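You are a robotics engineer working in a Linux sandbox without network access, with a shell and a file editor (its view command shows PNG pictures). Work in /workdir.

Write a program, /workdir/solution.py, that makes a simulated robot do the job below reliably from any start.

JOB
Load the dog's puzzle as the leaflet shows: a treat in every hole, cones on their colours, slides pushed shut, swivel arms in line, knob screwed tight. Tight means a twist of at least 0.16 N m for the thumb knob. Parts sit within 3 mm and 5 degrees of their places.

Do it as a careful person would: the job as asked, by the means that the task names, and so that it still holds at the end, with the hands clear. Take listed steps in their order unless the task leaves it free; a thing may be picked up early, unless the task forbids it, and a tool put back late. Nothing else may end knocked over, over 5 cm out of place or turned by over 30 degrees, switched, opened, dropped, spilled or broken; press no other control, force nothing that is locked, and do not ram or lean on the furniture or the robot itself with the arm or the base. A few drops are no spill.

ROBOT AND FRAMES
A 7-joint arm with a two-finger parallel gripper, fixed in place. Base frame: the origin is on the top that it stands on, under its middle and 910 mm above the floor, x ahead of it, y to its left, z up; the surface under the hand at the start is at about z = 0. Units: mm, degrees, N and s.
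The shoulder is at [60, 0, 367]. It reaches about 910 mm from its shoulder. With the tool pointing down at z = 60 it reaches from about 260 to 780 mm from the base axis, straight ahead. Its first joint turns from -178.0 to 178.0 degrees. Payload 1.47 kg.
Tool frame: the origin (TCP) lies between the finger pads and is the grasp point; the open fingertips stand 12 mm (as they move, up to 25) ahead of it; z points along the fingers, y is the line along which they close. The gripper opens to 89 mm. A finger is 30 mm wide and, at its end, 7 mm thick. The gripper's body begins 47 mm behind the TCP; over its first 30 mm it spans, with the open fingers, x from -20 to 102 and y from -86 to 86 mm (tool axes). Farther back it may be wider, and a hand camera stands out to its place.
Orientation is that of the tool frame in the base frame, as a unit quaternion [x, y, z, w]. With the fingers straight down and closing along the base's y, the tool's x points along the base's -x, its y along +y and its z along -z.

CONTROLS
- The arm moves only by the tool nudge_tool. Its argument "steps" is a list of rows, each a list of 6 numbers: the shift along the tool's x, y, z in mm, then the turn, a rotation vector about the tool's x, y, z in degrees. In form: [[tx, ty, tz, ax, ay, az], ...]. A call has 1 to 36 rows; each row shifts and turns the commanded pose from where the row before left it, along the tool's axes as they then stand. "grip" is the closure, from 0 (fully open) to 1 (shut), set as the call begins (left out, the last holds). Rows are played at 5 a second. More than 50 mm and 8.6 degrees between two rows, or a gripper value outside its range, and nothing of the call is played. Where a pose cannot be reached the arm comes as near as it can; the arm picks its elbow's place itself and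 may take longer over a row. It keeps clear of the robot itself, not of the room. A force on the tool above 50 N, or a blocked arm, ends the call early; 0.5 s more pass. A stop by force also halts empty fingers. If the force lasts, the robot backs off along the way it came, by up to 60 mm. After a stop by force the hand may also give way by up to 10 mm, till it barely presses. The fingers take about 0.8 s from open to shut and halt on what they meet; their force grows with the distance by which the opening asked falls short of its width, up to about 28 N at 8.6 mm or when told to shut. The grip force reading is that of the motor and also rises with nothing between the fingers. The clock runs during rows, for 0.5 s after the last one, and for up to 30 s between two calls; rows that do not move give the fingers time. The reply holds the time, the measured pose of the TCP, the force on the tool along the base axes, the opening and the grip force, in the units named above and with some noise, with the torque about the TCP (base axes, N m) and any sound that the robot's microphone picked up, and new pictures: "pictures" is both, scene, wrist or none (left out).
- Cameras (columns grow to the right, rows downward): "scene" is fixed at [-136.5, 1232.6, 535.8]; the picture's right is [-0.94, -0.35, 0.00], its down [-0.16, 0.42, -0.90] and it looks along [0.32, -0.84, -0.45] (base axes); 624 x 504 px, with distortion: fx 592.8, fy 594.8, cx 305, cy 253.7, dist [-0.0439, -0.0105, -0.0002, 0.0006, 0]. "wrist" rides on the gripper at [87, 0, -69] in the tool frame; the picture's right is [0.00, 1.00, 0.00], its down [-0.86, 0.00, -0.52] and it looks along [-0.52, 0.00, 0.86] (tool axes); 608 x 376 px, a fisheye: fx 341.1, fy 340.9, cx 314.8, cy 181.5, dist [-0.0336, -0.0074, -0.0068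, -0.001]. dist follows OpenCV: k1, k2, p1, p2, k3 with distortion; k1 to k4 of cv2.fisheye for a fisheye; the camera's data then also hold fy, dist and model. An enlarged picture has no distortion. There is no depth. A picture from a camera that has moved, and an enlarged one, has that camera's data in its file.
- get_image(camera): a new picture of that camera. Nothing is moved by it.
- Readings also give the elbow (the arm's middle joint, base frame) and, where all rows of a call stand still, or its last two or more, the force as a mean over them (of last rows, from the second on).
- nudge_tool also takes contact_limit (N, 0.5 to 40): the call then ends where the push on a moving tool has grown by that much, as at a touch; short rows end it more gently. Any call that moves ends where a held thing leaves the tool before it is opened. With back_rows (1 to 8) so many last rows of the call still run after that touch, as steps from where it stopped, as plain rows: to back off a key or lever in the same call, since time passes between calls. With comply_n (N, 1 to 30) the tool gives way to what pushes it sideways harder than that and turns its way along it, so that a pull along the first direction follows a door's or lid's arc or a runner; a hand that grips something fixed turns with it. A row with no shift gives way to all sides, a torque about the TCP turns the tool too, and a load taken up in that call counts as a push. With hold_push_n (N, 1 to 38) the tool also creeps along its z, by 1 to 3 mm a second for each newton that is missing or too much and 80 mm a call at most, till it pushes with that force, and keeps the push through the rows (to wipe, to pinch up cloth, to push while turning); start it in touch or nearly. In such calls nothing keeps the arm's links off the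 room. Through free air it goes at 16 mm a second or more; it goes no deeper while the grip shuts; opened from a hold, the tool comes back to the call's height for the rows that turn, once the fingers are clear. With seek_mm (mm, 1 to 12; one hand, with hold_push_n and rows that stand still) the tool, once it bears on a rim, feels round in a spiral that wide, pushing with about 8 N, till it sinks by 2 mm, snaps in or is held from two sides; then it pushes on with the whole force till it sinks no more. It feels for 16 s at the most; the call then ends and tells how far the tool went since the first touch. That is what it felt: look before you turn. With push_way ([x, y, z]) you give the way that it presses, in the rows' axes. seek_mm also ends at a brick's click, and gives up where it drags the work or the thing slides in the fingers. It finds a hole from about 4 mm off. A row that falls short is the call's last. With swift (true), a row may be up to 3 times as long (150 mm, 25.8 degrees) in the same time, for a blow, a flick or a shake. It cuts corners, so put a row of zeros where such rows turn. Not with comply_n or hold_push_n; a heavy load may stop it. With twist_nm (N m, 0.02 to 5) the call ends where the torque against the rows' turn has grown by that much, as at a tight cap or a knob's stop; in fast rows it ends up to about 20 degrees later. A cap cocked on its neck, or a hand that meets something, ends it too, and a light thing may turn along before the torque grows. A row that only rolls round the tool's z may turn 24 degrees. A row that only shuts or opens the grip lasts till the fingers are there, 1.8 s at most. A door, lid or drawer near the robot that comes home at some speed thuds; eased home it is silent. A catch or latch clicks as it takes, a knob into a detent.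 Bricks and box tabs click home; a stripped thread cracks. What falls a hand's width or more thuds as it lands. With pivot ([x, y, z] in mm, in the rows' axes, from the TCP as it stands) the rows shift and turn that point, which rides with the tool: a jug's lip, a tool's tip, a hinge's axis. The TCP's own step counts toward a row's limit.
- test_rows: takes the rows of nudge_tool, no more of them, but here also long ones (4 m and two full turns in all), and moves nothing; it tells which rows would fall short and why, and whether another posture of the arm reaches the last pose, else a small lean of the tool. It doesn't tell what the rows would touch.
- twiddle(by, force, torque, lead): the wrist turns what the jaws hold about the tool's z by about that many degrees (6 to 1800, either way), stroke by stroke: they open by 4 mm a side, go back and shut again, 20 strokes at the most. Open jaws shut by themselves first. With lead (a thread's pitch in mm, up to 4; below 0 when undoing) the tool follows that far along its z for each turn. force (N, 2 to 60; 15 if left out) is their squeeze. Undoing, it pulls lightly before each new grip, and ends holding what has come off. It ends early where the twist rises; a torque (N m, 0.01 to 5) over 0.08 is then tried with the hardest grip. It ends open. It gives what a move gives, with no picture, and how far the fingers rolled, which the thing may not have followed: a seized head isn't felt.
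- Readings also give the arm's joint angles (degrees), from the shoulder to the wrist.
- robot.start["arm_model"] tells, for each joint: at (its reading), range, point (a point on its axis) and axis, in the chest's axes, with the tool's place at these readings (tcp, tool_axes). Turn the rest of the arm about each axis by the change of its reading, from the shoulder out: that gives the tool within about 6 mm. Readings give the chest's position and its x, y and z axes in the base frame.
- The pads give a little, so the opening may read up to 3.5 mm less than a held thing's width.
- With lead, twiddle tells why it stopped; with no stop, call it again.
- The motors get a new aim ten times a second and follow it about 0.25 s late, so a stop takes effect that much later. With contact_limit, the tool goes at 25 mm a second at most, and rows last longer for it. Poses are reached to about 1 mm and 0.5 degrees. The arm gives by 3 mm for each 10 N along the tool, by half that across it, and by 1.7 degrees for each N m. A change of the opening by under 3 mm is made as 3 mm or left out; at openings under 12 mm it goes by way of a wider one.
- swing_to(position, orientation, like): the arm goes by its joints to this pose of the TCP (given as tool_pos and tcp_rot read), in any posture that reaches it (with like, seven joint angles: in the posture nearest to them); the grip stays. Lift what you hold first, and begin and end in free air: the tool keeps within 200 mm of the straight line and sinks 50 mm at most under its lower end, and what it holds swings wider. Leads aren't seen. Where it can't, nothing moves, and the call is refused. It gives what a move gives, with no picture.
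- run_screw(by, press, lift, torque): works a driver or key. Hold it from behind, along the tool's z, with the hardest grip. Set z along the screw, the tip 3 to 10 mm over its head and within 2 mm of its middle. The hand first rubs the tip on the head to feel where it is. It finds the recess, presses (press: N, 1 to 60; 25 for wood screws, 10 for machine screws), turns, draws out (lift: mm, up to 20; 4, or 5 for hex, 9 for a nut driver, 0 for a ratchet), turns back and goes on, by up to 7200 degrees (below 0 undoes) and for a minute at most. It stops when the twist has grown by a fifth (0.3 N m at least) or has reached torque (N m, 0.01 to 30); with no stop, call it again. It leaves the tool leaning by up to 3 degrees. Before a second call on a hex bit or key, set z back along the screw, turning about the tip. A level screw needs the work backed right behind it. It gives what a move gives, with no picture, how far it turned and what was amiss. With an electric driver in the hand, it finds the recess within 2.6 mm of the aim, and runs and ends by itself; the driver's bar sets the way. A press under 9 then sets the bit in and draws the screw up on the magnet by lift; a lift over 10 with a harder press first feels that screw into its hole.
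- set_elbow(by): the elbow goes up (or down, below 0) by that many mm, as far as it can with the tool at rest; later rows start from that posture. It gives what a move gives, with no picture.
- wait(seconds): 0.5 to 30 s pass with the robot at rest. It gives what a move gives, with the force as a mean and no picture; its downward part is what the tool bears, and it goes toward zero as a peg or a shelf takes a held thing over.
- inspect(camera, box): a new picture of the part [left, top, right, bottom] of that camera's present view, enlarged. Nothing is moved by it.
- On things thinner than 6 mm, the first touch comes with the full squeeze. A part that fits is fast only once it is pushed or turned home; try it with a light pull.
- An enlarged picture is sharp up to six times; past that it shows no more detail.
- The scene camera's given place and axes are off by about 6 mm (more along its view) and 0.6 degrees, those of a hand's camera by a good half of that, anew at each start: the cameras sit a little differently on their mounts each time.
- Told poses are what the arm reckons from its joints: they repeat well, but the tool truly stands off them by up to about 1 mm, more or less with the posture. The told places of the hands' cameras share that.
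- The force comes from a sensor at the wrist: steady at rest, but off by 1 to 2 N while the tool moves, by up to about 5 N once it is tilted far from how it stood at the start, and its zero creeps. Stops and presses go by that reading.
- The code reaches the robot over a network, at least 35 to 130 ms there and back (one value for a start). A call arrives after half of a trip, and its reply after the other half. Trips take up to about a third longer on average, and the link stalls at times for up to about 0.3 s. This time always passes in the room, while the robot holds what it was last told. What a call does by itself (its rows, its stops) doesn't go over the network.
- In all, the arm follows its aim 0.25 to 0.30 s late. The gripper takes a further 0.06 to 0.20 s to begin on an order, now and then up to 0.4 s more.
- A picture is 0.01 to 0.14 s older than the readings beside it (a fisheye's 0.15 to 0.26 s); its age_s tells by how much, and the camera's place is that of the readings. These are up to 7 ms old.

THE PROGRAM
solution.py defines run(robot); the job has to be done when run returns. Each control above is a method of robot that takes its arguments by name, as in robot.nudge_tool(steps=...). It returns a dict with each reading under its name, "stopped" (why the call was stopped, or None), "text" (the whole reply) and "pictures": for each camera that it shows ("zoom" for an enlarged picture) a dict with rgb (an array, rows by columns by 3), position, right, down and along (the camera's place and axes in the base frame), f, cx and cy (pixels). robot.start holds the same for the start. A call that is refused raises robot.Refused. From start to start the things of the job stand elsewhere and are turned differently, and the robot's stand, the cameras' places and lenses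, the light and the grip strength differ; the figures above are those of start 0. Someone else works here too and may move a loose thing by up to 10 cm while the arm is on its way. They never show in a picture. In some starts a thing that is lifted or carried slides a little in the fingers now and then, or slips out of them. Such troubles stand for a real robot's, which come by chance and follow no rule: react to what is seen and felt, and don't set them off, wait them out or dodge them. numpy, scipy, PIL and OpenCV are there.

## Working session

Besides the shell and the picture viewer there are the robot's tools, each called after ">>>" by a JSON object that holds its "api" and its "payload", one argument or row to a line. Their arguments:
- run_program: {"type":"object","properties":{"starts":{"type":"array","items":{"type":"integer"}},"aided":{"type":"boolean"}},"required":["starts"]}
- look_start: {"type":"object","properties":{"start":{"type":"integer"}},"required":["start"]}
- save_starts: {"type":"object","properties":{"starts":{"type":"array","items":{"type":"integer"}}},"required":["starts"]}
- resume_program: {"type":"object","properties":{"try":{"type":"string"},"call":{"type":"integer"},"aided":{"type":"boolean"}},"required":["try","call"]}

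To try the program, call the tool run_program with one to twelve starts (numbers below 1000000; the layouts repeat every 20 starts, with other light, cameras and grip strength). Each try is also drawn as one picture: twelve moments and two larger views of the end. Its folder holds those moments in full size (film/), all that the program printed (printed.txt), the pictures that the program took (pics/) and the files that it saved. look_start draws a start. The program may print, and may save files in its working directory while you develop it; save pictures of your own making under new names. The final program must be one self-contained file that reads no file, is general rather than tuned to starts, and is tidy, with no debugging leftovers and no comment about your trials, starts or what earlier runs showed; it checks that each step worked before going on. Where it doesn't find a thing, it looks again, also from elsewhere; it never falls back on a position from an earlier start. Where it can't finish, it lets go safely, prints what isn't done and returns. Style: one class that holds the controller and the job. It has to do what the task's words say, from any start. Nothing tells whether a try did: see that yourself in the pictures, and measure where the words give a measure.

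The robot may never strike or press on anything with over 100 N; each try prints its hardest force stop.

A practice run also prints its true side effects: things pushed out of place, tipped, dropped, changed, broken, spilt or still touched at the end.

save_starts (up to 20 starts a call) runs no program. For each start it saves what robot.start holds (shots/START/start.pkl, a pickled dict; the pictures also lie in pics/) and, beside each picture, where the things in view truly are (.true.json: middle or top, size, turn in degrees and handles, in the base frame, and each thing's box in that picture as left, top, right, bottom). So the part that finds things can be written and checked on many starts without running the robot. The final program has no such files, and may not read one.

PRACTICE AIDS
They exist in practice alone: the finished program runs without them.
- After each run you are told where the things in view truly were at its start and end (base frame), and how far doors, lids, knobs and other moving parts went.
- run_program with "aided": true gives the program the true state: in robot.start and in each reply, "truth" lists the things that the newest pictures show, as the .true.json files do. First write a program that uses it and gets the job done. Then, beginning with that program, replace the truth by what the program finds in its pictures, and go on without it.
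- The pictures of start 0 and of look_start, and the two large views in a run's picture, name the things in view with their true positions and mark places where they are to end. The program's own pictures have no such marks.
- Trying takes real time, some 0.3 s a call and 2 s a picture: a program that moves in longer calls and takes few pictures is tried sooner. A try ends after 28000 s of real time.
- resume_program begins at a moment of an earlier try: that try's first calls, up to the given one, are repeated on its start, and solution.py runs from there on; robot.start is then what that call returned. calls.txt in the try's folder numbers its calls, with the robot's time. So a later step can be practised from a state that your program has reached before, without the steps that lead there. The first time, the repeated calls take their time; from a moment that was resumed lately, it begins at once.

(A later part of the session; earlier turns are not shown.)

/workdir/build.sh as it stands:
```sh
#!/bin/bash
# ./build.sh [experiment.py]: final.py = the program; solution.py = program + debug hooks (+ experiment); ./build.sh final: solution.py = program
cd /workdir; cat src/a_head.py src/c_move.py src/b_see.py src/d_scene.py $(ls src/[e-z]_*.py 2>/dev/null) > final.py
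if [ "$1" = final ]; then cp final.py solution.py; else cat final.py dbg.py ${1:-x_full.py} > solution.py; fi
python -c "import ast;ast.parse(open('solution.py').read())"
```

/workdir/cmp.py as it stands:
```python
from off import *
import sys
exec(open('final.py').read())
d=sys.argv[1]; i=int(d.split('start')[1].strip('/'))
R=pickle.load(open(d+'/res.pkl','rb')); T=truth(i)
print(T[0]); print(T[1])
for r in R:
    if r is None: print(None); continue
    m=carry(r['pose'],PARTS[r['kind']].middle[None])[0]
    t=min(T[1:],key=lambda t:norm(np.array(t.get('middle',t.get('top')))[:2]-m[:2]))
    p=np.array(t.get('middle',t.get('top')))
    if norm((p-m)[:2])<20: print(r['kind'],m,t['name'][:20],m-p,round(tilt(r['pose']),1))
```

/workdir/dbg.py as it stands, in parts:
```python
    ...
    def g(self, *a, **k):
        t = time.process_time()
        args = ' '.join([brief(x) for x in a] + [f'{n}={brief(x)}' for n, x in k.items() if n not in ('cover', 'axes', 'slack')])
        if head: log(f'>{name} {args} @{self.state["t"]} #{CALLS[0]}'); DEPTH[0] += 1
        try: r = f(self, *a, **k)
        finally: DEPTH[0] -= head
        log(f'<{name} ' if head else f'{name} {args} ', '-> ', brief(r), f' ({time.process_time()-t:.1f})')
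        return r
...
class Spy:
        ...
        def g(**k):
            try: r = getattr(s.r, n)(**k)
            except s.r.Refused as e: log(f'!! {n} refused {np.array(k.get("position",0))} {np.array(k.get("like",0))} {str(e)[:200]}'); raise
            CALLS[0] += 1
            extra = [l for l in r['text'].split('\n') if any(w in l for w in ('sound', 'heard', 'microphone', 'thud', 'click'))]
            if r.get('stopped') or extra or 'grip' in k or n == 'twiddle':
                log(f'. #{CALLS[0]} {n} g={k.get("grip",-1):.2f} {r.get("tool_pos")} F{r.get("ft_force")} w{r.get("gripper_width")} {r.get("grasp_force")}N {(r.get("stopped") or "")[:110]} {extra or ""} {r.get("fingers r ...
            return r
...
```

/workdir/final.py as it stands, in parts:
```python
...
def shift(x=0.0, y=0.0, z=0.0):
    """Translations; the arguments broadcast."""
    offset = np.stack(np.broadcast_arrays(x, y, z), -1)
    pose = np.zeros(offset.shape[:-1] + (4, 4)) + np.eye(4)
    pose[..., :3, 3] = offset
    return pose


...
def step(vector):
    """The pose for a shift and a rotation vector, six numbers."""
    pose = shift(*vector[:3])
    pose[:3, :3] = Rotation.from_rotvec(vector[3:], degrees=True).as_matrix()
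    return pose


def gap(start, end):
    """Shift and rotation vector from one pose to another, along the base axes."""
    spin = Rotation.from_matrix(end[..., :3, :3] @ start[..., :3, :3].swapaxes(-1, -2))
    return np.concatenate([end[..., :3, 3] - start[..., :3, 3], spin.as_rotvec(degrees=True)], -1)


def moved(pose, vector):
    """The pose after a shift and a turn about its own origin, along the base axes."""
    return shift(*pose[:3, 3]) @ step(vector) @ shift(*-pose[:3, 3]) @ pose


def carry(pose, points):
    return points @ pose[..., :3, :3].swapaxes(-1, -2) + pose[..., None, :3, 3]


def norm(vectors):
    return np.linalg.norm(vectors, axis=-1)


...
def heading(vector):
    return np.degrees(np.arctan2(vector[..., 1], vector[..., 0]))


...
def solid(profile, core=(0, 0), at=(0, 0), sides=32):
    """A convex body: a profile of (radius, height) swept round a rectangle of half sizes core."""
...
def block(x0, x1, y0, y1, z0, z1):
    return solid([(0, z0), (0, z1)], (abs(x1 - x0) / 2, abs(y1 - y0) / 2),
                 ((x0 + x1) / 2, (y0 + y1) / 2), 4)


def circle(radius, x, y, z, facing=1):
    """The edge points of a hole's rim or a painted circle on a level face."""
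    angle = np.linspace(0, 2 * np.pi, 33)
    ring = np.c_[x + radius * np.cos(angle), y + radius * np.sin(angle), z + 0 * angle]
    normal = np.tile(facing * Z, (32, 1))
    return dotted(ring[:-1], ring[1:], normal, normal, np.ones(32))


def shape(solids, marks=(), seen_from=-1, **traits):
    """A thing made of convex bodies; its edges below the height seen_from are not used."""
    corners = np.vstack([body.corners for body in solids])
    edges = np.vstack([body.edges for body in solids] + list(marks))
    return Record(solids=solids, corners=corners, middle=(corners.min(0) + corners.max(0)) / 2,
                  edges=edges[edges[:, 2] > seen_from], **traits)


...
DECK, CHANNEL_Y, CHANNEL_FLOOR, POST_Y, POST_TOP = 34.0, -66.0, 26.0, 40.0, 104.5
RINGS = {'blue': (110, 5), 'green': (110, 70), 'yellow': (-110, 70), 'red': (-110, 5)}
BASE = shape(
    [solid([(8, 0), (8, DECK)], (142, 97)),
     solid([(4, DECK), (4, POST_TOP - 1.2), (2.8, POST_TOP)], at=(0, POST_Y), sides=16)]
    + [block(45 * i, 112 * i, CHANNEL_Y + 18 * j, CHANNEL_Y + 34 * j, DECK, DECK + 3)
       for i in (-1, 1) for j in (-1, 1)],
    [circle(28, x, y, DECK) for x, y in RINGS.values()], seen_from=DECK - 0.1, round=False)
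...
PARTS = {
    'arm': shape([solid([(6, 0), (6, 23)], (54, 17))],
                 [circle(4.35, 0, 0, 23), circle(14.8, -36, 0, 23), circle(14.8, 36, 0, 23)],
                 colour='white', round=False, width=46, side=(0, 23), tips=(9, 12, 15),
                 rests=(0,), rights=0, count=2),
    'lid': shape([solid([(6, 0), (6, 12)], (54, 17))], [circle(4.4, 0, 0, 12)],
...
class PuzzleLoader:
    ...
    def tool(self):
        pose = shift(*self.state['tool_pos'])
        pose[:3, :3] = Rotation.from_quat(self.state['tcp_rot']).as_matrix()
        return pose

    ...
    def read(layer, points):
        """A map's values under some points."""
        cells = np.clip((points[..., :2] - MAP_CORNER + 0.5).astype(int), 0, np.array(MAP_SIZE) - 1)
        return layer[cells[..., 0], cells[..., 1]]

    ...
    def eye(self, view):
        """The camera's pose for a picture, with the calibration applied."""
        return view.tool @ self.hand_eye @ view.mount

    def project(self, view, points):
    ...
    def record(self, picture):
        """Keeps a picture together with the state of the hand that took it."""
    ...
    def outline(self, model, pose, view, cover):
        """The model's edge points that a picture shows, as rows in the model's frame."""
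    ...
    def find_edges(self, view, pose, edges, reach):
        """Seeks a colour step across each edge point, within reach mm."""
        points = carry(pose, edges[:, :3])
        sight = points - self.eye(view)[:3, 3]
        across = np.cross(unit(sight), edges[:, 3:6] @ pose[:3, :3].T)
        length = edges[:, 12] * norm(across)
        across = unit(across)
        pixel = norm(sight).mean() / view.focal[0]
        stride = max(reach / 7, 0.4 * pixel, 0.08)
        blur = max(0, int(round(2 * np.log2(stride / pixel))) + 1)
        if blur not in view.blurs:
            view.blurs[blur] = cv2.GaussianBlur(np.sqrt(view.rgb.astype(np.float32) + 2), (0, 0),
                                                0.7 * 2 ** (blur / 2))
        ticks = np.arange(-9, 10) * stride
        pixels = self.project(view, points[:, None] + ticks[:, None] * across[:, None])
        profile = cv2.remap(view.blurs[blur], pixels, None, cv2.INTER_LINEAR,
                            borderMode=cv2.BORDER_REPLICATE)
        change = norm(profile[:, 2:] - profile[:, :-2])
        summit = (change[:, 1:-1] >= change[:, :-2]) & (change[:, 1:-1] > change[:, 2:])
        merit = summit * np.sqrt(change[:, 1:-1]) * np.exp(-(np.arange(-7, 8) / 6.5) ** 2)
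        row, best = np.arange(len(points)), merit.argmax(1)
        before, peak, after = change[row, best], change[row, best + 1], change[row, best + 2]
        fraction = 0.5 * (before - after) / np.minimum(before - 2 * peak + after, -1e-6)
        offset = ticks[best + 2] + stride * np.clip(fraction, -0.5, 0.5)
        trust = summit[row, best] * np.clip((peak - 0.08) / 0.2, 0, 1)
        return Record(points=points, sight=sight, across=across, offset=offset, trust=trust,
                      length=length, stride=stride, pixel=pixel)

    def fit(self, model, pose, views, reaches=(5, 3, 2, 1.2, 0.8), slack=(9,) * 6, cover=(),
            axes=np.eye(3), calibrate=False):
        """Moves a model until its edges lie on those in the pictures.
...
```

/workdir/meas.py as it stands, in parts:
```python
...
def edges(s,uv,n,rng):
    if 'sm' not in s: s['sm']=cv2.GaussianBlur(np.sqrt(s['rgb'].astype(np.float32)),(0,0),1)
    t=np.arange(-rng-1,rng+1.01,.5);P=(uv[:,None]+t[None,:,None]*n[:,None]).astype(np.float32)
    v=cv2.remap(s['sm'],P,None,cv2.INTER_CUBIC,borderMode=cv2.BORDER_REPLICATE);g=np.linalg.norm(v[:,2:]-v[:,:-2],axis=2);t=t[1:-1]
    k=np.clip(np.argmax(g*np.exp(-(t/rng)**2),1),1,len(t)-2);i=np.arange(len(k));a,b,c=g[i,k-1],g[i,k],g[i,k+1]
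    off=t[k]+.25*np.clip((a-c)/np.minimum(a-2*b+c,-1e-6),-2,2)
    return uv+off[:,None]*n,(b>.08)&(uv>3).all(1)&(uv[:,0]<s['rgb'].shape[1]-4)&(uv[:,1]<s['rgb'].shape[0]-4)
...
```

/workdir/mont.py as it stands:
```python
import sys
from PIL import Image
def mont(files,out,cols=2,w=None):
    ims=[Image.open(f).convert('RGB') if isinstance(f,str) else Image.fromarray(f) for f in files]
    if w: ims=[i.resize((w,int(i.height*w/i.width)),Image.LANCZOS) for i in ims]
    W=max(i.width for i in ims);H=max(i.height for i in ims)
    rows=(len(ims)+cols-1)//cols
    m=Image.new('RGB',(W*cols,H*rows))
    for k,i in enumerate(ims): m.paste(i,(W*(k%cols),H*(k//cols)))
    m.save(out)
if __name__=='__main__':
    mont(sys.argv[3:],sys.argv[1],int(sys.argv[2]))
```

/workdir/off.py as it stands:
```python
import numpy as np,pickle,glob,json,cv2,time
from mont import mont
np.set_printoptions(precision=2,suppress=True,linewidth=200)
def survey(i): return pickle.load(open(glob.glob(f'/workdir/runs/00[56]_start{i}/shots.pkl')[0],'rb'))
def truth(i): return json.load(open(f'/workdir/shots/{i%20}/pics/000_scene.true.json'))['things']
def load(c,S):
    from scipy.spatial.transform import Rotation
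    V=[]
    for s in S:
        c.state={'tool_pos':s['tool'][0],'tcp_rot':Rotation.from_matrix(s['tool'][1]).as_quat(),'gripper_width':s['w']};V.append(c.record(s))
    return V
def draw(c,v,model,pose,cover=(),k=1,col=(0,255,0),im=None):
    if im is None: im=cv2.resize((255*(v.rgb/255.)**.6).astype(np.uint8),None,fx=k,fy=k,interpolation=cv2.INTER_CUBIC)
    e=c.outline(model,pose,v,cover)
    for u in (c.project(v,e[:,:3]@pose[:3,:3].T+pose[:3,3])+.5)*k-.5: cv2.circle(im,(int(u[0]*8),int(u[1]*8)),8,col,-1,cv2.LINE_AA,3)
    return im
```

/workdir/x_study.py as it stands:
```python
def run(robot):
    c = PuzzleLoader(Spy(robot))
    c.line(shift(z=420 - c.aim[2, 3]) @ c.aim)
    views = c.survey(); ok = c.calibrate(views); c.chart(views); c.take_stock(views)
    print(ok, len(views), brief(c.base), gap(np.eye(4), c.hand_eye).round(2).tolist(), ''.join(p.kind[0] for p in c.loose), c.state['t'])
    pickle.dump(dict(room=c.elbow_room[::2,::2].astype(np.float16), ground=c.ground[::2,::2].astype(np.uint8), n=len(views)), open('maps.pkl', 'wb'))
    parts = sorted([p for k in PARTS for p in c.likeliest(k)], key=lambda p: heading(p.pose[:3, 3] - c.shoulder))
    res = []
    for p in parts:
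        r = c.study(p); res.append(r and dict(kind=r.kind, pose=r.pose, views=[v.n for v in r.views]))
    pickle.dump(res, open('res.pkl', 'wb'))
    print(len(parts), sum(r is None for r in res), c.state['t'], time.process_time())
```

View /workdir/runs/010_start6/film.png

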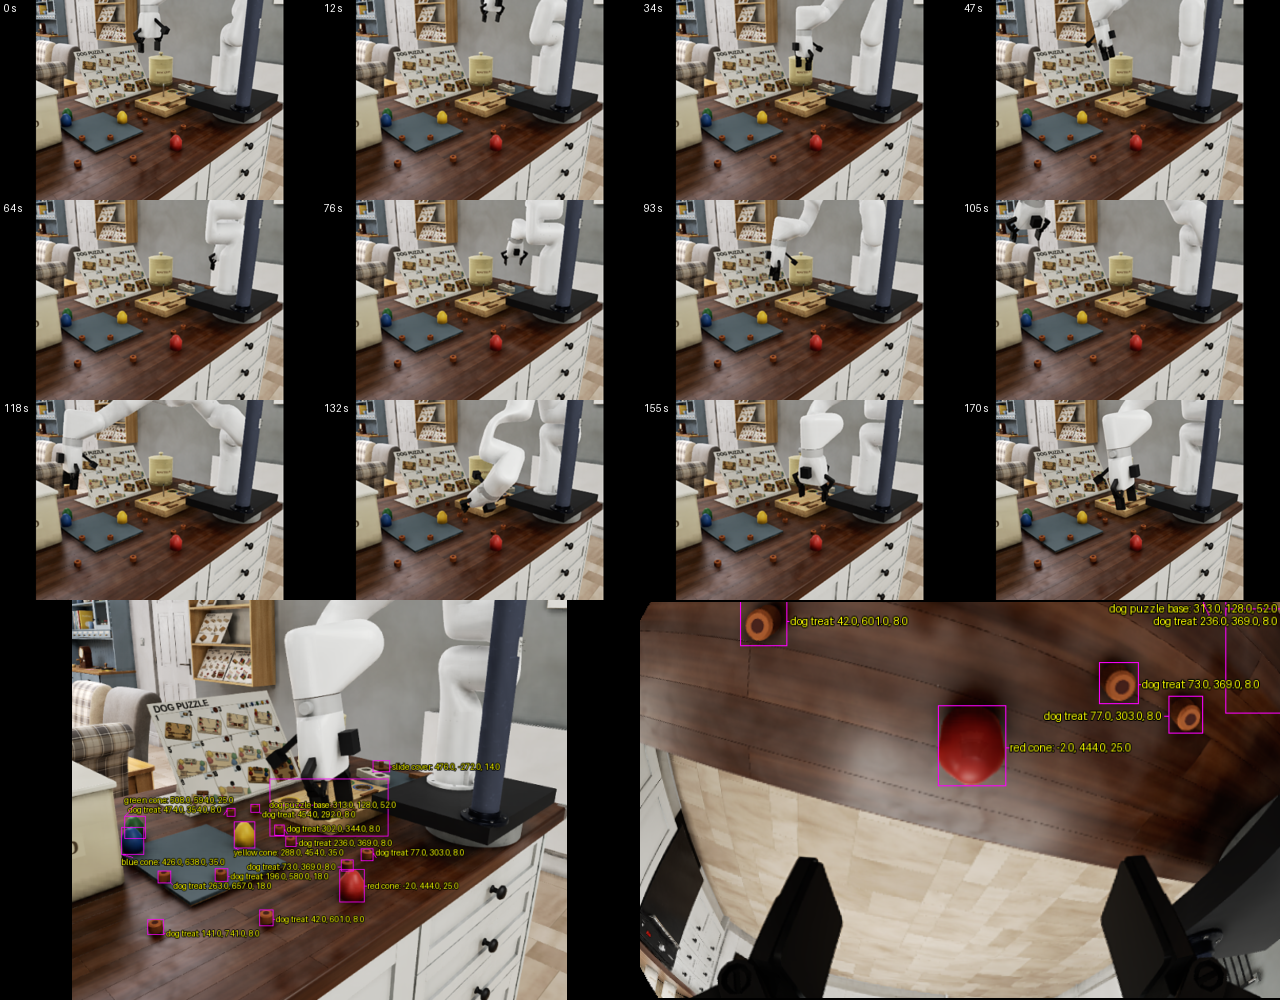

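```bash
cd /workdir && sed -i "s/t.get('middle',t.get('top'))/t['centre']/g" cmp.py && python cmp.py runs/010_start6 | tail -n +3; cat e4.py e5.py | head -150
```

```text
slide [ 475.6  -272.06   13.36] slide cover [-0.4  -0.06 -0.64] 0.2
treat [453.29 292.8    8.77] dog treat [-0.71  0.8   0.77] 0.5
treat [473.32 354.64   9.69] dog treat [-0.68  0.64  1.69] 1.0
green [507.48 594.01  27.93] green cone [-0.52  0.01  2.93] 0.9
treat [301.11 344.39   8.24] dog treat [-0.89  0.39  0.24] 0.2
blue [425.21 637.96  38.27] blue cone [-0.79 -0.04  3.27] 1.5
yellow [287.41 454.52  37.5 ] yellow cone [-0.59  0.52  2.5 ] 0.7
treat [236.08 369.28   8.55] dog treat [0.08 0.28 0.55] 0.5
treat [262.79 657.17  18.8 ] dog treat [-0.21  0.17  0.8 ] 0.3
treat [195.73 580.19  18.91] dog treat [-0.27  0.19  0.91] 0.6
treat [141.73 741.75   9.12] dog treat [0.73 0.75 1.12] 0.4
treat [ 76.14 303.95   8.66] dog treat [-0.86  0.95  0.66] 1.0
treat [ 72.92 369.41   8.73] dog treat [-0.08  0.41  0.73] 0.4
treat [ 42.39 602.25   7.72] dog treat [ 0.39  1.25 -0.28] 4.4
red [ -1.49 444.72  26.49] red cone [0.51 0.72 1.49] 0.5
def tip(w): return 25.2-57.4+np.sqrt(57.4**2-((w-17)/2)**2)
def run(robot):
    d=D(robot);log=open('log.txt','w')
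    def show(n,p=None): print(n,d.last['t'],d.last['tool_pos'],'' if p is None else (d.pose()[0]-p).round(1),'F',d.last['ft_force'],'T',d.last['wrist_torque'],'w',d.last['gripper_width'],d.last['grasp_force'],(d.last['stopped'] or '')[:150],[l for l in d.last['text'].split('\n') if 'sound' in l or 'hear' in l],file=log,flush=True)
    C={}
    def swing(p,R): d.swing(p,R);C['p'],C['R']=np.array(p,float),R
    def rows(p,R,mm):
        p0,R0=C['p'],C['R'];rv=Rot.from_matrix(R0.T@R).as_rotvec()
        n=max(1,int(np.ceil(max(np.linalg.norm(p-p0)/mm,np.degrees(np.linalg.norm(rv))/8))))
        return [[float(x) for x in [*((R0@Rot.from_rotvec(rv*i/n).as_matrix()).T@(p-p0)/n),*np.degrees(rv/n)]] for i in range(n)]
    def go(p,R=None,mm=40,**k):
        p=np.array(p,float);R=C['R'] if R is None else R
        d.last=robot.nudge_tool(steps=rows(p,R,mm),**k);C['p'],C['R']=p,R
        if d.last['stopped']: C['p']=d.pose()[0]
        show('  go',p)
    def grip(w): d.grip(max(0,min(1,1-w/88.7)));show('  grip')
    def B(x,y,z): return np.array([313.17,128.34,0])+Rot.from_euler('z',-88.64,degrees=True).apply([x,y,z])
    Z=np.array([0,0,1.]);Y=-88.64
    p,R=d.pose();d.go(p+[0,0,300-p[2]],R)
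    swing([100,600,200],down(70));show('swing',C['p'])
    for k in range(4): go(C['p'])
    for k in range(6): go(C['p']+[.3,0,0])
    for k in range(4): go(C['p']+[0,0,-10])
    for yaw,w in [(70,88),(160,88),(160,50),(160,28)]:
        swing([100,600,200],down(yaw));grip(w);d.shot([60,20,360,320],cam='scene',tag='hand')
    def pick(p,yaw,w,tipz,R=None,to=0):
        R=down(yaw) if R is None else R;p=np.array([p[0],p[1],tipz])-R[:,2]*tip(w)
        swing([p[0],p[1],170],R);grip(w+14);go(p+20*Z);go(p,mm=5,contact_limit=5);grip(to);go([p[0],p[1],170]);d.shot([200,170,430,376],tag='held')
    def put(p,yaw,w,tipz,over=0):
        R=down(yaw);p=np.array([p[0],p[1],tipz+tip(w)])
        swing([p[0],p[1],170],R);go(p+15*Z);d.shot([200,170,430,376],tag='over');go(p-over*Z,mm=3,contact_limit=5)
    def leave(w): grip(w+8);go([*C['p'][:2],170]);d.shot([200,60,430,266],tag='left')
    for src,dst,z in [((73.4,369.4),B(-110,70,0),34.8),((77,303),B(-80,-66,0),27)]:
        show('TREAT');pick(src,80,22,10.5);put(dst,Y+90,22,z);leave(22)
    show('SLIDE');pick((475.8,-271.8),147.56-180-0,16,10,R=down(147.56-180+90));put(B(-15,-66,0),Y+90,16,36,2);grip(22);d.shot([200,170,430,376],tag='slide')
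    go(B(-70,-66,C['p'][2]),mm=5,contact_limit=8);go(B(-88,-66,C['p'][2]),mm=1,contact_limit=4);go(C['p']+[0,-2,0]);leave(16)
    show('CONE');pick((288,454),60,42,10+15);put(B(-110,70,0),Y+90,42,39,2);leave(42)
    for k,(src,yaw) in enumerate([((399,-126.25),-15.4),((204.7,-107),-88.5)]):
        show('ARM');pick(src,yaw,46,16);put(B(0,40,0),Y,46,105+6);go(B(0,40,34+23*k+6+tip(46)-2),mm=4,contact_limit=6);leave(46)
    show('LID');Rl=Rot.from_euler('ZYX',[-96.62,8.69,-1.18],degrees=True).as_matrix();c=np.array([297.21,-265.14,21.38])-9*Rl[:,2]
    pick(c,0,46,c[2],R=Rl@np.diag([1.,-1,-1]));put(B(0,40,0),Y,46,105+3);go(B(0,40,80+3+tip(46)-2),mm=4,contact_limit=6);leave(46)
    show('KNOB');pick((114.63,-272.38),-80,29,9);put(B(0,40,0),Y+90,29,104.5+9,12);d.shot([200,170,430,376],tag='knob')
    d.save()
def tip(w): return 25.2-57.4+np.sqrt(57.4**2-((w-17)/2)**2)
def run(robot):
    d=D(robot);log=open('log.txt','w')
    def show(n,p=None): print(n,d.last['t'],d.last['tool_pos'],'' if p is None else (d.pose()[0]-p).round(1),'F',d.last['ft_force'],'T',d.last['wrist_torque'],'w',d.last['gripper_width'],d.last['grasp_force'],(d.last['stopped'] or '')[:150],[l for l in d.last['text'].split('\n') if 'sound' in l or 'hear' in l],file=log,flush=True)
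    C={}
    def swing(p,R): d.swing(p,R);C['p'],C['R']=np.array(p,float),R
    def rows(p,R,mm):
        p0,R0=C['p'],C['R'];rv=Rot.from_matrix(R0.T@R).as_rotvec()
        n=max(1,int(np.ceil(max(np.linalg.norm(p-p0)/mm,np.degrees(np.linalg.norm(rv))/8))))
        return [[float(x) for x in [*((R0@Rot.from_rotvec(rv*i/n).as_matrix()).T@(p-p0)/n),*np.degrees(rv/n)]] for i in range(n)]
    def go(p,R=None,mm=40,**k):
        p=np.array(p,float);R=C['R'] if R is None else R
        d.last=robot.nudge_tool(steps=rows(p,R,mm),**k);C['p'],C['R']=p,R
        if d.last['stopped']: C['p']=d.pose()[0]
        show('  go',p)
    def grip(w): d.grip(max(0,min(1,1-w/88.7)));show('  grip')
    def B(x,y,z): return np.array([313.17,128.34,0])+Rot.from_euler('z',-88.64,degrees=True).apply([x,y,z])
    Z=np.array([0,0,1.]);Y=-88.64
    p,R=d.pose();d.go(p+[0,0,300-p[2]],R)
    swing([100,600,200],down(70))
    for yaw,w in [(70,88),(160,88),(160,50),(160,28)]:
        swing([100,600,200],down(yaw));grip(w);d.shot([60,20,360,320],cam='scene',tag='hand')
    def pick(p,yaw,w,tipz,R=None,to=0):
        R=down(yaw) if R is None else R;p=np.array([p[0],p[1],tipz])-R[:,2]*tip(w)
        (swing([p[0],p[1],170],R) if p[0]>210 or p[0]<190 else (swing([300,-150,170],R),go([p[0],p[1],170])));grip(w+14);go(p+20*Z);go(p,mm=5,contact_limit=5);grip(to);go([p[0],p[1],170]);d.shot([200,170,430,376],tag='held')
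    def put(p,yaw,w,tipz,over=0):
        R=down(yaw);p=np.array([p[0],p[1],tipz+tip(w)])
        swing([p[0],p[1],170],R);go(p+15*Z);d.shot([200,170,430,376],tag='over');go(p-over*Z,mm=3,contact_limit=5)
    def leave(w): grip(w+8);go([*C['p'][:2],170]);d.shot([200,60,430,266],tag='left')
    for src,z0,to,tz in [((42,601),0,21.5,10.5),((73.4,369.4),0,21,10.5),((77,303),0,20.5,10.5),((302,344),0,20,10.5),((474,354),0,19.5,10.5),((263,657),10,19,10.5),((236,369),0,18,10.5),((196,580),10,20,3),((454,292),0,21,3)]:
        show(f'TREAT {to}');yaw=np.degrees(np.arctan2(src[1],src[0]-60));R=down(yaw);p=np.array([*src,z0+tz+25.2])
        swing([*src,120],R);grip(32);go(p);grip(to);d.last=robot.wait(seconds=.5);show('  wait');go(p+50*Z);d.shot([240,190,390,340],tag='held');go(p);grip(32);go(p+80*Z)
    for k,(src,yaw) in enumerate([((399,-126.25),-15.4),((205,-108),-90)]):
        show('ARM');pick(src,yaw,46,16);put(B(0,40,0),Y,46,105+6);go(B(0,40,34+23*k+6+tip(46)-2),mm=4,contact_limit=6);leave(46)
    show('LID');Rl=Rot.from_euler('ZYX',[-96.62,8.69,-1.18],degrees=True).as_matrix();c=np.array([297.21,-265.14,21.38])-9*Rl[:,2]
    pick(c,0,46,c[2],R=Rl@np.diag([1.,-1,-1]));put(B(0,40,0),Y,46,105+3);go(B(0,40,80+3+tip(46)-2),mm=4,contact_limit=6);leave(46)
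    show('KNOB');pick((114.63,-272.38),-80,29,9);put(B(0,40,0),Y+90,29,104.5+9,12);d.shot([200,170,430,376],tag='knob')
    d.save()
    for k in range(4):
        d.last=robot.twiddle(by=720,force=20,torque=0.25,lead=1.25);print(d.last['text'],file=log,flush=True)
        d.shot([200,170,430,376],tag='knob');d.save()
        if 'twist' in d.last['text'].split('chest axes')[-1]: break
    C['p'],C['R']=d.pose();go(C['p']+80*Z);d.shot(tag='end');d.save()
```

```bash
cd /workdir && cat >> off.py <<'E'
def setup(g,d,i=None):
    """a PuzzleLoader with a mock robot, for run folder d"""
    i=int(d.split('start')[1].strip('/')) if i is None else i
    class Rb:
        start=pickle.load(open(f'/workdir/shots/{i%20}/start.pkl','rb'))
    return g['PuzzleLoader'](Rb())
def view(g,c,d,n,keep=False):
    s=pickle.load(open(f'{d}/v{n:03d}.pkl','rb')); c.state=s['state']
    c.held=s['held'] and g['Record'](**s['held'])
    if not keep: c.hand_eye,c.base,c.balance=s['hand_eye'],s['base'],s['balance']
    v=c.record(s['pic']); v.n=n; v.s=s
    return v
def sheet(name,ims,cols,size=320):
    ims=[cv2.resize(im,(size,int(size*im.shape[0]/im.shape[1])),interpolation=cv2.INTER_AREA) for im in ims]
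    h=max(im.shape[0] for im in ims); rows=-(-len(ims)//cols)
    out=np.zeros((rows*h,cols*size,3),np.uint8)
    for k,im in enumerate(ims): out[k//cols*h:k//cols*h+im.shape[0],k%cols*size:(k%cols+1)*size]=im
    cv2.imwrite(f'/workdir/pics/{name}.png',out[...,::-1])
E
cat > t5.py <<'E'
from off import *
exec(open('final.py').read())
d='runs/010_start6';c=setup(globals(),d)
R=pickle.load(open(d+'/res.pkl','rb'));ims=[]
for r in R:
    if r['kind'] in ('green','blue','yellow','knob','lid','slide'):
        for n in r['views']:
            v=view(globals(),c,d,n);ims.append(draw(c,v,PARTS[r['kind']],r['pose']))
print(len(ims),ims[0].shape)
sheet('a',ims,5,300)
E
python t5.py
```

```text
14 (608, 608, 3)
```

View /workdir/pics/a.png

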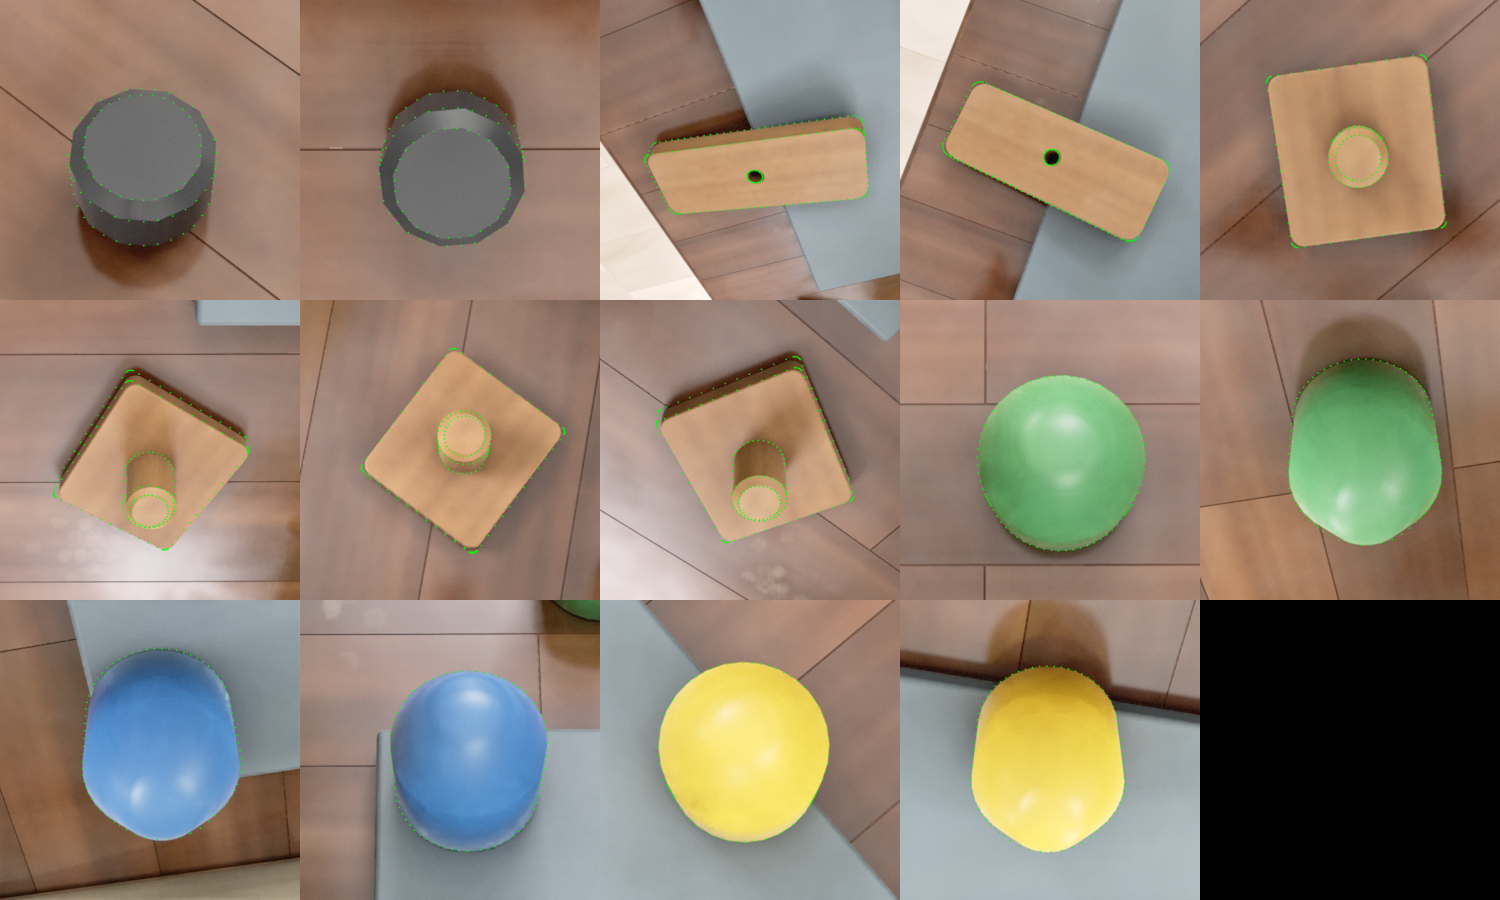

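```bash
cd /workdir && grep -v recognise runs/010_start6/log.txt | cut -c1-120 | sed -n 1,26p; python - <<'E'
import re
s=open('src/b_see.py').read()
s=s.replace("""            view.blurs[blur] = cv2.GaussianBlur(np.sqrt(view.rgb.astype(np.float32) + 2), (0, 0),
                                                0.7 * 2 ** (blur / 2))""","""            view.blurs[blur] = cv2.GaussianBlur((view.rgb.astype(np.float32) + 2) ** GAMMA, (0, 0),
                                                0.7 * 2 ** (blur / 2))""")
s=s.replace("""        change = norm(profile[:, 2:] - profile[:, :-2])
""","""        profile /= 2 * GAMMA * profile.mean(1, keepdims=True) ** (1 - 0.5 / GAMMA)
        change = norm(profile[:, 2:] - profile[:, :-2])
""")
open('src/b_see.py','w').write(s)
E
./build.sh x_study.py
cat > t5.py <<'E'
from off import *
exec(open('final.py').read())
d='runs/010_start6';c=setup(globals(),d);G=globals()
R=pickle.load(open(d+'/res.pkl','rb'));T=truth(6)
for GAMMA in (.5,1,1.5,2.2):
    view(G,c,d,30);b=c.base
    L=[view(G,c,d,n,True) for n in range(12,19)]
    for zs in (.5,30):
        b,s=c.fit(BASE,b,L,(3,2,1.5,1,1,1),slack=(30,30,zs,.05,.05,10),calibrate=True) if zs>1 else c.fit(BASE,shift(z=-b[2,3])@b,L,(3,2,1.5,1,1,1),slack=(30,30,.01,.05,.05,10),calibrate=True)
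        print(GAMMA,b[:3,3],heading(b[:,0]).round(2),round(s,2),gap(np.eye(4),c.hand_eye))
        out={}
        for r in R:
            p,s=c.fit(PARTS[r['kind']],r['pose'],[view(G,c,d,n,True) for n in r['views']],(2,1.2,.8,.6))
            z=carry(p,PARTS[r['kind']].corners)[:,2].min(); z=(z+5)%10-5
            out.setdefault(r['kind'] if r['kind'] not in RINGS else 'cone',[]).append(z)
        print('    ',{k:np.round(np.median(v),2) for k,v in out.items()})
E
python t5.py
```

```text
>survey  @1.3 #1
  travel <[-90.4 413.6 420. ] y110.0 t12.0> -> True (0.1)
  travel <[210.6 413.6 420. ] y70.0 t12.0> -> True (0.1)
  travel <[441.2 220.1 420. ] y30.0 t12.0> -> True (0.0)
  travel <[493.4 -76.3 420. ] y-10.0 t12.0> -> True (0.0)
  travel <[ 342.9 -336.9  420. ] y-50.0 t12.0> -> True (0.0)
  travel <[  60.1 -439.9  420. ] y-90.0 t12.0> -> True (0.0)
  travel <[-222.7 -336.9  420. ] y-130.0 t12.0> -> True (0.0)
  travel <[ 527.8 -269.9  420. ] y-30.0 t40.0> -> True (0.0)
  travel <[591.9  93.9 420. ] y10.0 t40.0> -> True (0.0)
  travel <[407.2 413.8 420. ] y50.0 t40.0> -> True (0.0)
  travel <[ 60.1 540.1 420. ] y90.0 t40.0> -> True (0.0)
<survey -> [v1,v2,v3,v4,v5,v6,v7,v8] (0.6)
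>calibrate [v1,v2,v3,v4,v5,v6,v7,v8] @28.4 #25
  travel <[340.6 145.8 200. ] y-107.6 t0.0> -> True (0.0)
  travel <[340.6 145.8 200. ] y-17.6 t0.0> -> True (0.0)
  travel <[340.6 145.8 200. ] y72.4 t0.0> -> True (0.0)
  travel <[340.6 145.8 200. ] y162.4 t0.0> -> True (0.0)
  travel <[320.4  78.  264.1] y97.4 t25.0> -> True (0.0)
  travel <[407.9 181.6 245.2] y27.4 t15.0> -> True (0.1)
  travel <[274.4 169.3 264.1] y-42.6 t25.0> -> True (0.1)
<calibrate -> True (2.5)
>study {kind=knob pose=<[ 111.7 -272.8   -0.1] y-0.6 t1.6> merit=1.53} @50.2 #39
  travel <[ 194.3 -204.   116.1] y-140.0 t130.0> -> True (0.0)
  travel <[ 113.6 -273.1  161.4] y180.0 t5.0> -> True (0.0)
  measure {kind=knob pose=<[ 111.7 -272.8   -0.1] y-0.6 t1.6> merit=1.53} [v20,v22] -> 0.95 (0.1)
0.5 [313.22 128.04  -0.  ] -88.25 0.7 [-5.35  0.16  7.49 -0.42  0.16 -0.5 ]
     {'knob': np.float64(-0.12), 'lid': np.float64(0.5), 'arm': np.float64(-0.38), 'slide': np.float64(0.36), 'treat': np.float64(0.65), 'cone': np.float64(2.7)}
0.5 [313.27 127.97  -1.09] -88.21 0.72 [-5.23  0.26  8.69 -0.4   0.09 -0.52]
     {'knob': np.float64(-0.02), 'lid': np.float64(0.08), 'arm': np.float64(-0.76), 'slide': np.float64(-0.5), 'treat': np.float64(0.74), 'cone': np.float64(2.32)}
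1 [313.2  128.02  -0.  ] -88.26 0.75 [-5.26  0.22  7.16 -0.41  0.16 -0.48]
     {'knob': np.float64(-0.07), 'lid': np.float64(0.54), 'arm': np.float64(-0.37), 'slide': np.float64(0.49), 'treat': np.float64(0.67), 'cone': np.float64(2.67)}
1 [313.27 127.95  -1.36] -88.2 0.77 [-5.02  0.25  8.63 -0.4   0.06 -0.52]
     {'knob': np.float64(-0.02), 'lid': np.float64(0.0), 'arm': np.float64(-0.86), 'slide': np.float64(-0.67), 'treat': np.float64(0.75), 'cone': np.float64(2.27)}
1.5 [313.14 128.04  -0.  ] -88.32 0.75 [-5.1   0.12  6.9  -0.43  0.14 -0.41]
     {'knob': np.float64(-0.08), 'lid': np.float64(0.52), 'arm': np.float64(-0.43), 'slide': np.float64(0.6), 'treat': np.float64(0.65), 'cone': np.float64(2.69)}
1.5 [313.21 127.95  -1.44] -88.25 0.78 [-4.88  0.24  8.47 -0.41  0.03 -0.45]
     {'knob': np.float64(-0.0), 'lid': np.float64(0.04), 'arm': np.float64(-0.9), 'slide': np.float64(-0.67), 'treat': np.float64(0.77), 'cone': np.float64(2.23)}
2.2 [313.08 128.05  -0.  ] -88.38 0.7 [-5.    0.21  6.56 -0.42  0.13 -0.33]
     {'knob': np.float64(-0.02), 'lid': np.float64(0.6), 'arm': np.float64(-0.5), 'slide': np.float64(0.72), 'treat': np.float64(0.81), 'cone': np.float64(2.73)}
2.2 [313.14 127.93  -1.73] -88.26 0.72 [-4.74  0.36  8.41 -0.38  0.01 -0.44]
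     {'knob': np.float64(0.05), 'lid': np.float64(0.02), 'arm': np.float64(-1.02), 'slide': np.float64(-0.9), 'treat': np.float64(0.8), 'cone': np.float64(2.26)}
```

```bash
cd /workdir && python - <<'E'
s=open('src/b_see.py').read()
s=s.replace("""            view.blurs[blur] = cv2.GaussianBlur((view.rgb.astype(np.float32) + 2) ** GAMMA, (0, 0),
                                                0.7 * 2 ** (blur / 2))""","""            view.blurs[blur] = cv2.GaussianBlur(view.rgb + np.float32(2), (0, 0),
                                                0.7 * 2 ** (blur / 2))""")
s=s.replace("""        profile /= 2 * GAMMA * profile.mean(1, keepdims=True) ** (1 - 0.5 / GAMMA)
""","""        profile /= 2 * np.sqrt(profile.mean(1, keepdims=True))     # so that dark edges count too
""")
open('src/b_see.py','w').write(s)
E
./build.sh x_study.py
cat > t5.py <<'E'
from off import *
exec(open('final.py').read())
d='runs/010_start6';c=setup(globals(),d);G=globals()
view(G,c,d,30);b=c.base
L=[view(G,c,d,n,True) for n in range(12,19)]
b,s=c.fit(BASE,shift(z=-b[2,3])@b,L,(3,2,1.5,1,1,1),slack=(30,30,.01,.05,.05,10),calibrate=True)
ims=[]
for v in (L[0],L[5]):
    im=draw(c,v,BASE,b,k=3);u=c.project(v,carry(b,BASE.corners))*3
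    lo=np.maximum(u.min(0).astype(int)-10,0);hi=u.max(0).astype(int)+10
    ims.append(im[lo[1]:hi[1],lo[0]:hi[0]])
sheet('a',ims,2,900)
E
python t5.py
```

```text
(no output)
```

View /workdir/pics/a.png

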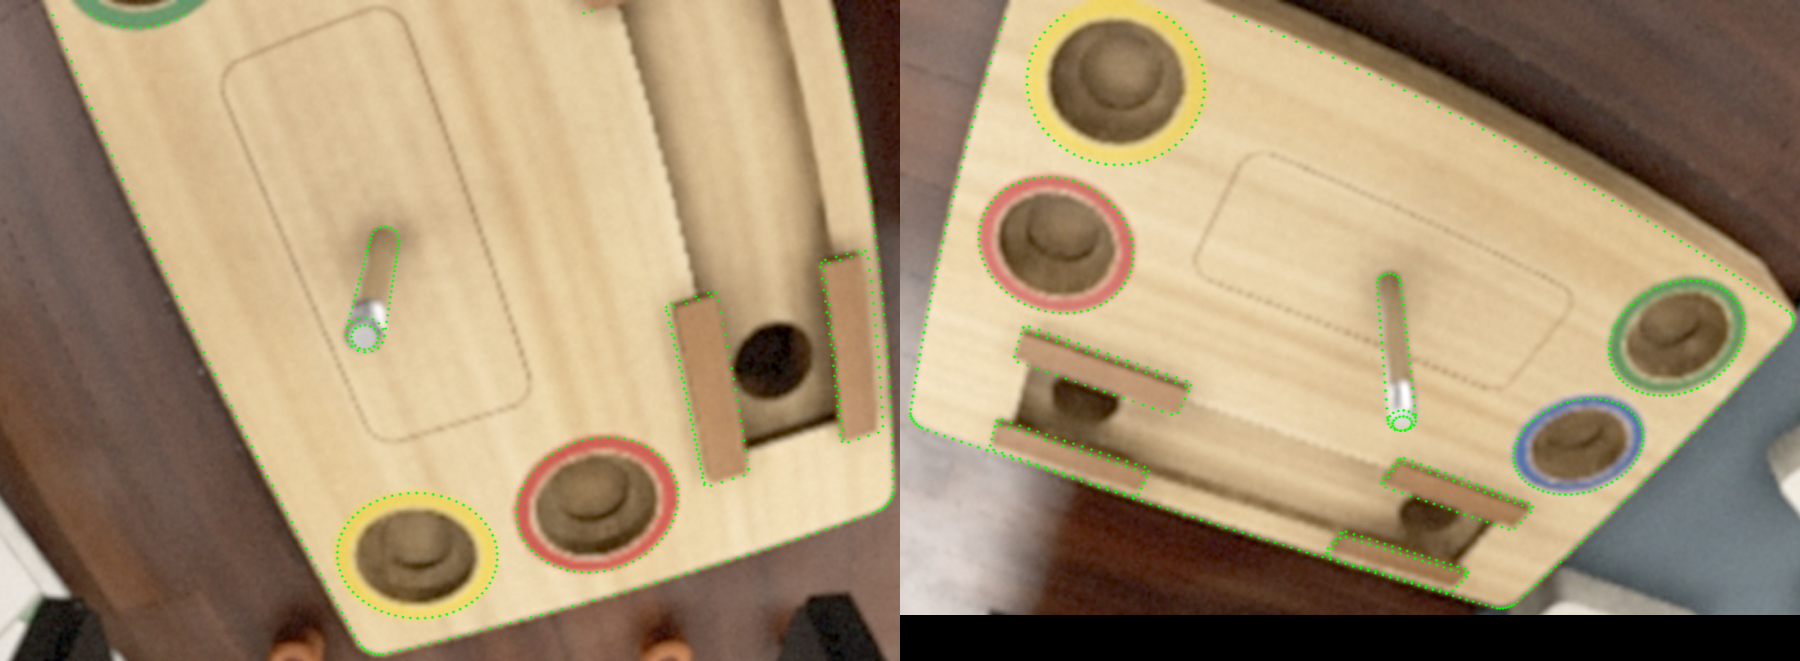

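```bash
cd /workdir && python - <<'E'
import pickle,numpy as np
np.set_printoptions(precision=1,suppress=True)
for r in ('007','008','009'):
    S=pickle.load(open(f'runs/{r}_start6/shots.pkl','rb'))
    print(r,[(k,s.get('tag'),s['rgb'].shape[:2],int(s['f']),s['tool'][0].round().tolist()) for k,s in enumerate(S)] if r=='007' else [(k,s.get('tag')) for k,s in enumerate(S)])
E
```

```text
007 [(0, 'base', (608, 608), 511, [280.0, 116.0, 335.0]), (1, 'base', (608, 608), 511, [310.0, 145.0, 336.0]), (2, 'base', (608, 608), 511, [319.0, 112.0, 336.0]), (3, 'base', (608, 608), 479, [444.0, 151.0, 285.0]), (4, 'base', (608, 608), 413, [381.0, 71.0, 262.0]), (5, 'base', (608, 608), 414, [343.0, 211.0, 262.0]), (6, 'base', (608, 608), 363, [310.0, 128.0, 249.0]), (7, 'det', (608, 608), 1175, [402.0, 243.0, 170.0]), (8, 'det', (608, 608), 1177, [375.0, 242.0, 172.0]), (9, 'det', (608, 608), 1176, [378.0, 235.0, 172.0]), (10, 'det', (608, 608), 1176, [278.0, 210.0, 169.0]), (11, 'det', (608, 608), 1176, [250.0, 208.0, 172.0]), (12, 'det', (608, 608), 1176, [253.0, 202.0, 172.0]), (13, 'det', (608, 608), 1176, [378.0, 132.0, 210.0]), (14, 'det', (608, 608), 1167, [350.0, 131.0, 212.0]), (15, 'det', (608, 608), 1176, [353.0, 125.0, 212.0]), (16, 'arm', (608, 608), 711, [362.0, -108.0, 153.0]), (17, 'arm', (608, 608), 711, [410.0, -103.0, 156.0]), (18, 'arm', (608, 608), 707, [405.0, -175.0, 146.0]), (19, 'lid', (608, 608), 711, [272.0, -234.0, 144.0]), (20, 'lid', (608, 608), 708, [316.0, -251.0, 146.0]), (21, 'lid', (608, 608), 707, [278.0, -313.0, 136.0]), (22, 'slide', (608, 608), 1391, [446.0, -253.0, 142.0]), (23, 'slide', (608, 608), 1403, [494.0, -258.0, 145.0]), (24, 'slide', (608, 608), 1401, [473.0, -328.0, 135.0]), (25, 'knob', (608, 608), 2149, [137.0, -271.0, 141.0]),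 (26, 'knob', (608, 608), 2126, [73.0, -305.0, 131.0]), (27, 'treat', (608, 608), 2268, [72.0, 334.0, 136.0]), (28, 'treat', (608, 608), 2268, [52.0, 378.0, 139.0]), (29, 'treat', (608, 608), 2268, [122.0, 395.0, 128.0]), (30, 'cone', (608, 608), 1403, [3.0, 410.0, 154.0]), (31, 'cone', (608, 608), 1392, [-25.0, 449.0, 156.0]), (32, 'cone', (608, 608), 1390, [42.0, 478.0, 146.0]), (33, 'grip', (376, 608), 341, [100.0, 500.0, 200.0]), (34, 'gripz', (608, 608), 747, [100.0, 500.0, 200.0]), (35, 'grip', (376, 608), 341, [100.0, 500.0, 200.0]), (36, 'gripz', (608, 608), 747, [100.0, 500.0, 200.0]), (37, 'grip', (376, 608), 341, [100.0, 500.0, 200.0]), (38, 'gripz', (608, 608), 747, [100.0, 500.0, 200.0]), (39, 'grip', (376, 608), 341, [100.0, 500.0, 200.0]), (40, 'gripz', (608, 608), 747, [100.0, 500.0, 200.0]), (41, 'scene', (504, 624), 614, [100.0, 601.0, 200.0]), (42, 'scene', (504, 624), 614, [100.0, 600.0, 200.0])]Traceback (most recent call last):
  File "<stdin>", line 4, in <module>
FileNotFoundError: [Errno 2] No such file or directory: 'runs/008_start6/shots.pkl'
```

```bash
cd /workdir && cat > refine.py <<'E'
from off import *
exec(open('final.py').read())
G=globals()
def joint(c,make,par,groups,reach=(1.5,1,1,.8,.6,.6),cal=False,zfix=None,sig=3):
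    """groups: list of [pose, views, zprior or None]; refines named model parameters"""
    names=list(par);x=np.array([par[k] for k in names],float);x0=x.copy()
    for r in reach:
        m=make(**dict(zip(names,x)));m.edges=np.c_[m.edges,np.arange(len(m.edges))]
        D=[]
        for k in range(len(x)):
            for dl in (1e-4,-1e-4):
                y=x.copy();y[k]+=dl;e=make(**dict(zip(names,y))).edges
                if len(e)==len(m.edges): break
            D.append((e[:,:3]-m.edges[:,:3])/dl)
        D=np.array(D);nv=sum(len(g[1]) for g in groups);N=len(x)+6+6*len(groups)+3*nv
        rows=[];off=[];w=[];iv=0
        for gi,(pose,views,z) in enumerate(groups):
            for v in views:
                e=c.outline(m,pose,v,())
                if len(e)>5:
                    h=c.find_edges(v,pose,e,r);J=np.zeros((len(e),N))
                    J[:,:len(x)]=np.einsum('knj,nj->nk',D[:,e[:,14].astype(int)]@pose[:3,:3].T,h.across)
                    J[:,len(x):len(x)+6]=np.c_[-h.across@v.tool[:3,:3],-np.radians(np.cross(h.points-v.tool[:3,3],h.across))@v.tool[:3,:3]]
                    a=len(x)+6+6*gi;J[:,a:a+6]=np.c_[h.across,np.radians(np.cross(h.points-pose[:3,3],h.across))]
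                    a=len(x)+6+6*len(groups)+3*iv;J[:,a:a+3]=h.across
                    rows.append(J);off.append(h.offset);w.append(h.trust*h.length/4/(.02+(.5*h.pixel)**2))
                iv+=1
        J=np.vstack(rows);off=np.concatenate(off);w=np.concatenate(w)
        s=np.r_[[sig]*len(x),[5,5,5,1,1,1] if cal else [1e-4]*6,np.concatenate([[9,9,9 if z is None else .15,.1 if z is not None else 9,.1 if z is not None else 9,9] for _,_,z in groups]),[.12]*3*nv]
        dev=np.zeros(N);dev[:len(x)]=x-x0
        for gi,(pose,views,z) in enumerate(groups):
            if z is not None: a=len(x)+6+6*gi;dev[a+2]=pose[2,3]-z;dev[a+3:a+5]=np.degrees([-pose[1,2],pose[0,2]])
        ch=np.zeros(N)
        for lo in (.8,.5,.3,.25,.25):
            ww=w/(1+((off-J@ch)/lo)**2)**2;H=(J.T*ww)@J+np.diag(1/s**2);ch=np.linalg.solve(H,(J.T*ww)@off-dev/s**2)
        x+=ch[:len(x)];c.hand_eye=step(ch[len(x):len(x)+6])@c.hand_eye
        for gi,g in enumerate(groups): a=len(x)+6+6*gi;g[0]=moved(g[0],ch[a:a+6])
    sd=np.sqrt(np.diag(np.linalg.inv(H)))
    print(' '.join(f'{k}={v:.2f}({e:.2f})' for k,v,e in zip(names,x,sd)),'inl',round((w*(abs(off-J@ch)<.25)).sum()/w.sum(),2))
    return make(**dict(zip(names,x)))
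d='runs/010_start6';c=setup(G,d);view(G,c,d,30);b=c.base
L=[view(G,c,d,n,True) for n in range(12,19)]
S=pickle.load(open('runs/007_start6/shots.pkl','rb'));V=load(c,S[:33]);R=pickle.load(open(d+'/res.pkl','rb'))
def base(cr=8,hx=150,hy=105,pr=4,py=40,pt=104.5,ch=1.2,l0=45,l1=112,i0=18,i1=34,lh=3,ro=28,rx=110,ya=5,yb=70,cy=-66,wr=21.6,rz=0):
    return shape([solid([(cr,0),(cr,DECK)],(hx-cr,hy-cr)),solid([(pr,DECK),(pr,pt-ch),(pr-ch,pt)],at=(0,py),sides=16)]
    +[block(l0*i,l1*i,cy+i0*j,cy+i1*j,DECK,DECK+lh) for i in(-1,1) for j in(-1,1)],
    [circle(ro,x*rx,y,DECK+rz) for x in(-1,1) for y in(ya,yb)]+[circle(wr,x*rx,y,DECK) for x in(-1,1) for y in(ya,yb)],seen_from=DECK-.1)
if __name__=='__main__':
    g=[[b,V[:16],0]]
    m=joint(c,base,dict(cr=8,hx=150,hy=105,pr=4,py=40,pt=104.5,ch=1.2,l0=45.5,l1=111,i0=18.5,i1=33,lh=3,ro=28,rx=110,ya=5,yb=70,cy=-66,wr=21.6,rz=0),g,(3,2,1.5,1.5,1,1,.8,.8),cal=True)
    print(g[0][0][:3,3],heading(g[0][0][:,0]),gap(np.eye(4),c.hand_eye));pickle.dump((c.hand_eye,g[0][0]),open('he6b.pkl','wb'))
    sheet('a',[draw(c,V[k],m,g[0][0]) for k in (7,10,11,12,13,15)],3,608)
E
python refine.py
```

```text
cr=8.50(0.15) hx=150.41(0.06) hy=105.36(0.05) pr=3.99(0.02) py=40.07(0.05) pt=104.21(0.13) ch=0.98(0.06) l0=45.18(0.04) l1=112.08(0.06) i0=18.20(0.02) i1=31.98(0.03) lh=3.35(0.04) ro=28.48(0.02) rx=110.20(0.05) ya=5.05(0.03) yb=70.14(0.04) cy=-66.16(0.04) wr=21.70(0.02) rz=0.09(0.04) inl 0.78
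[313.14 128.21   0.05] -88.55776041956513 [-4.84 -0.32  6.49 -0.41  0.19 -0.13]
```

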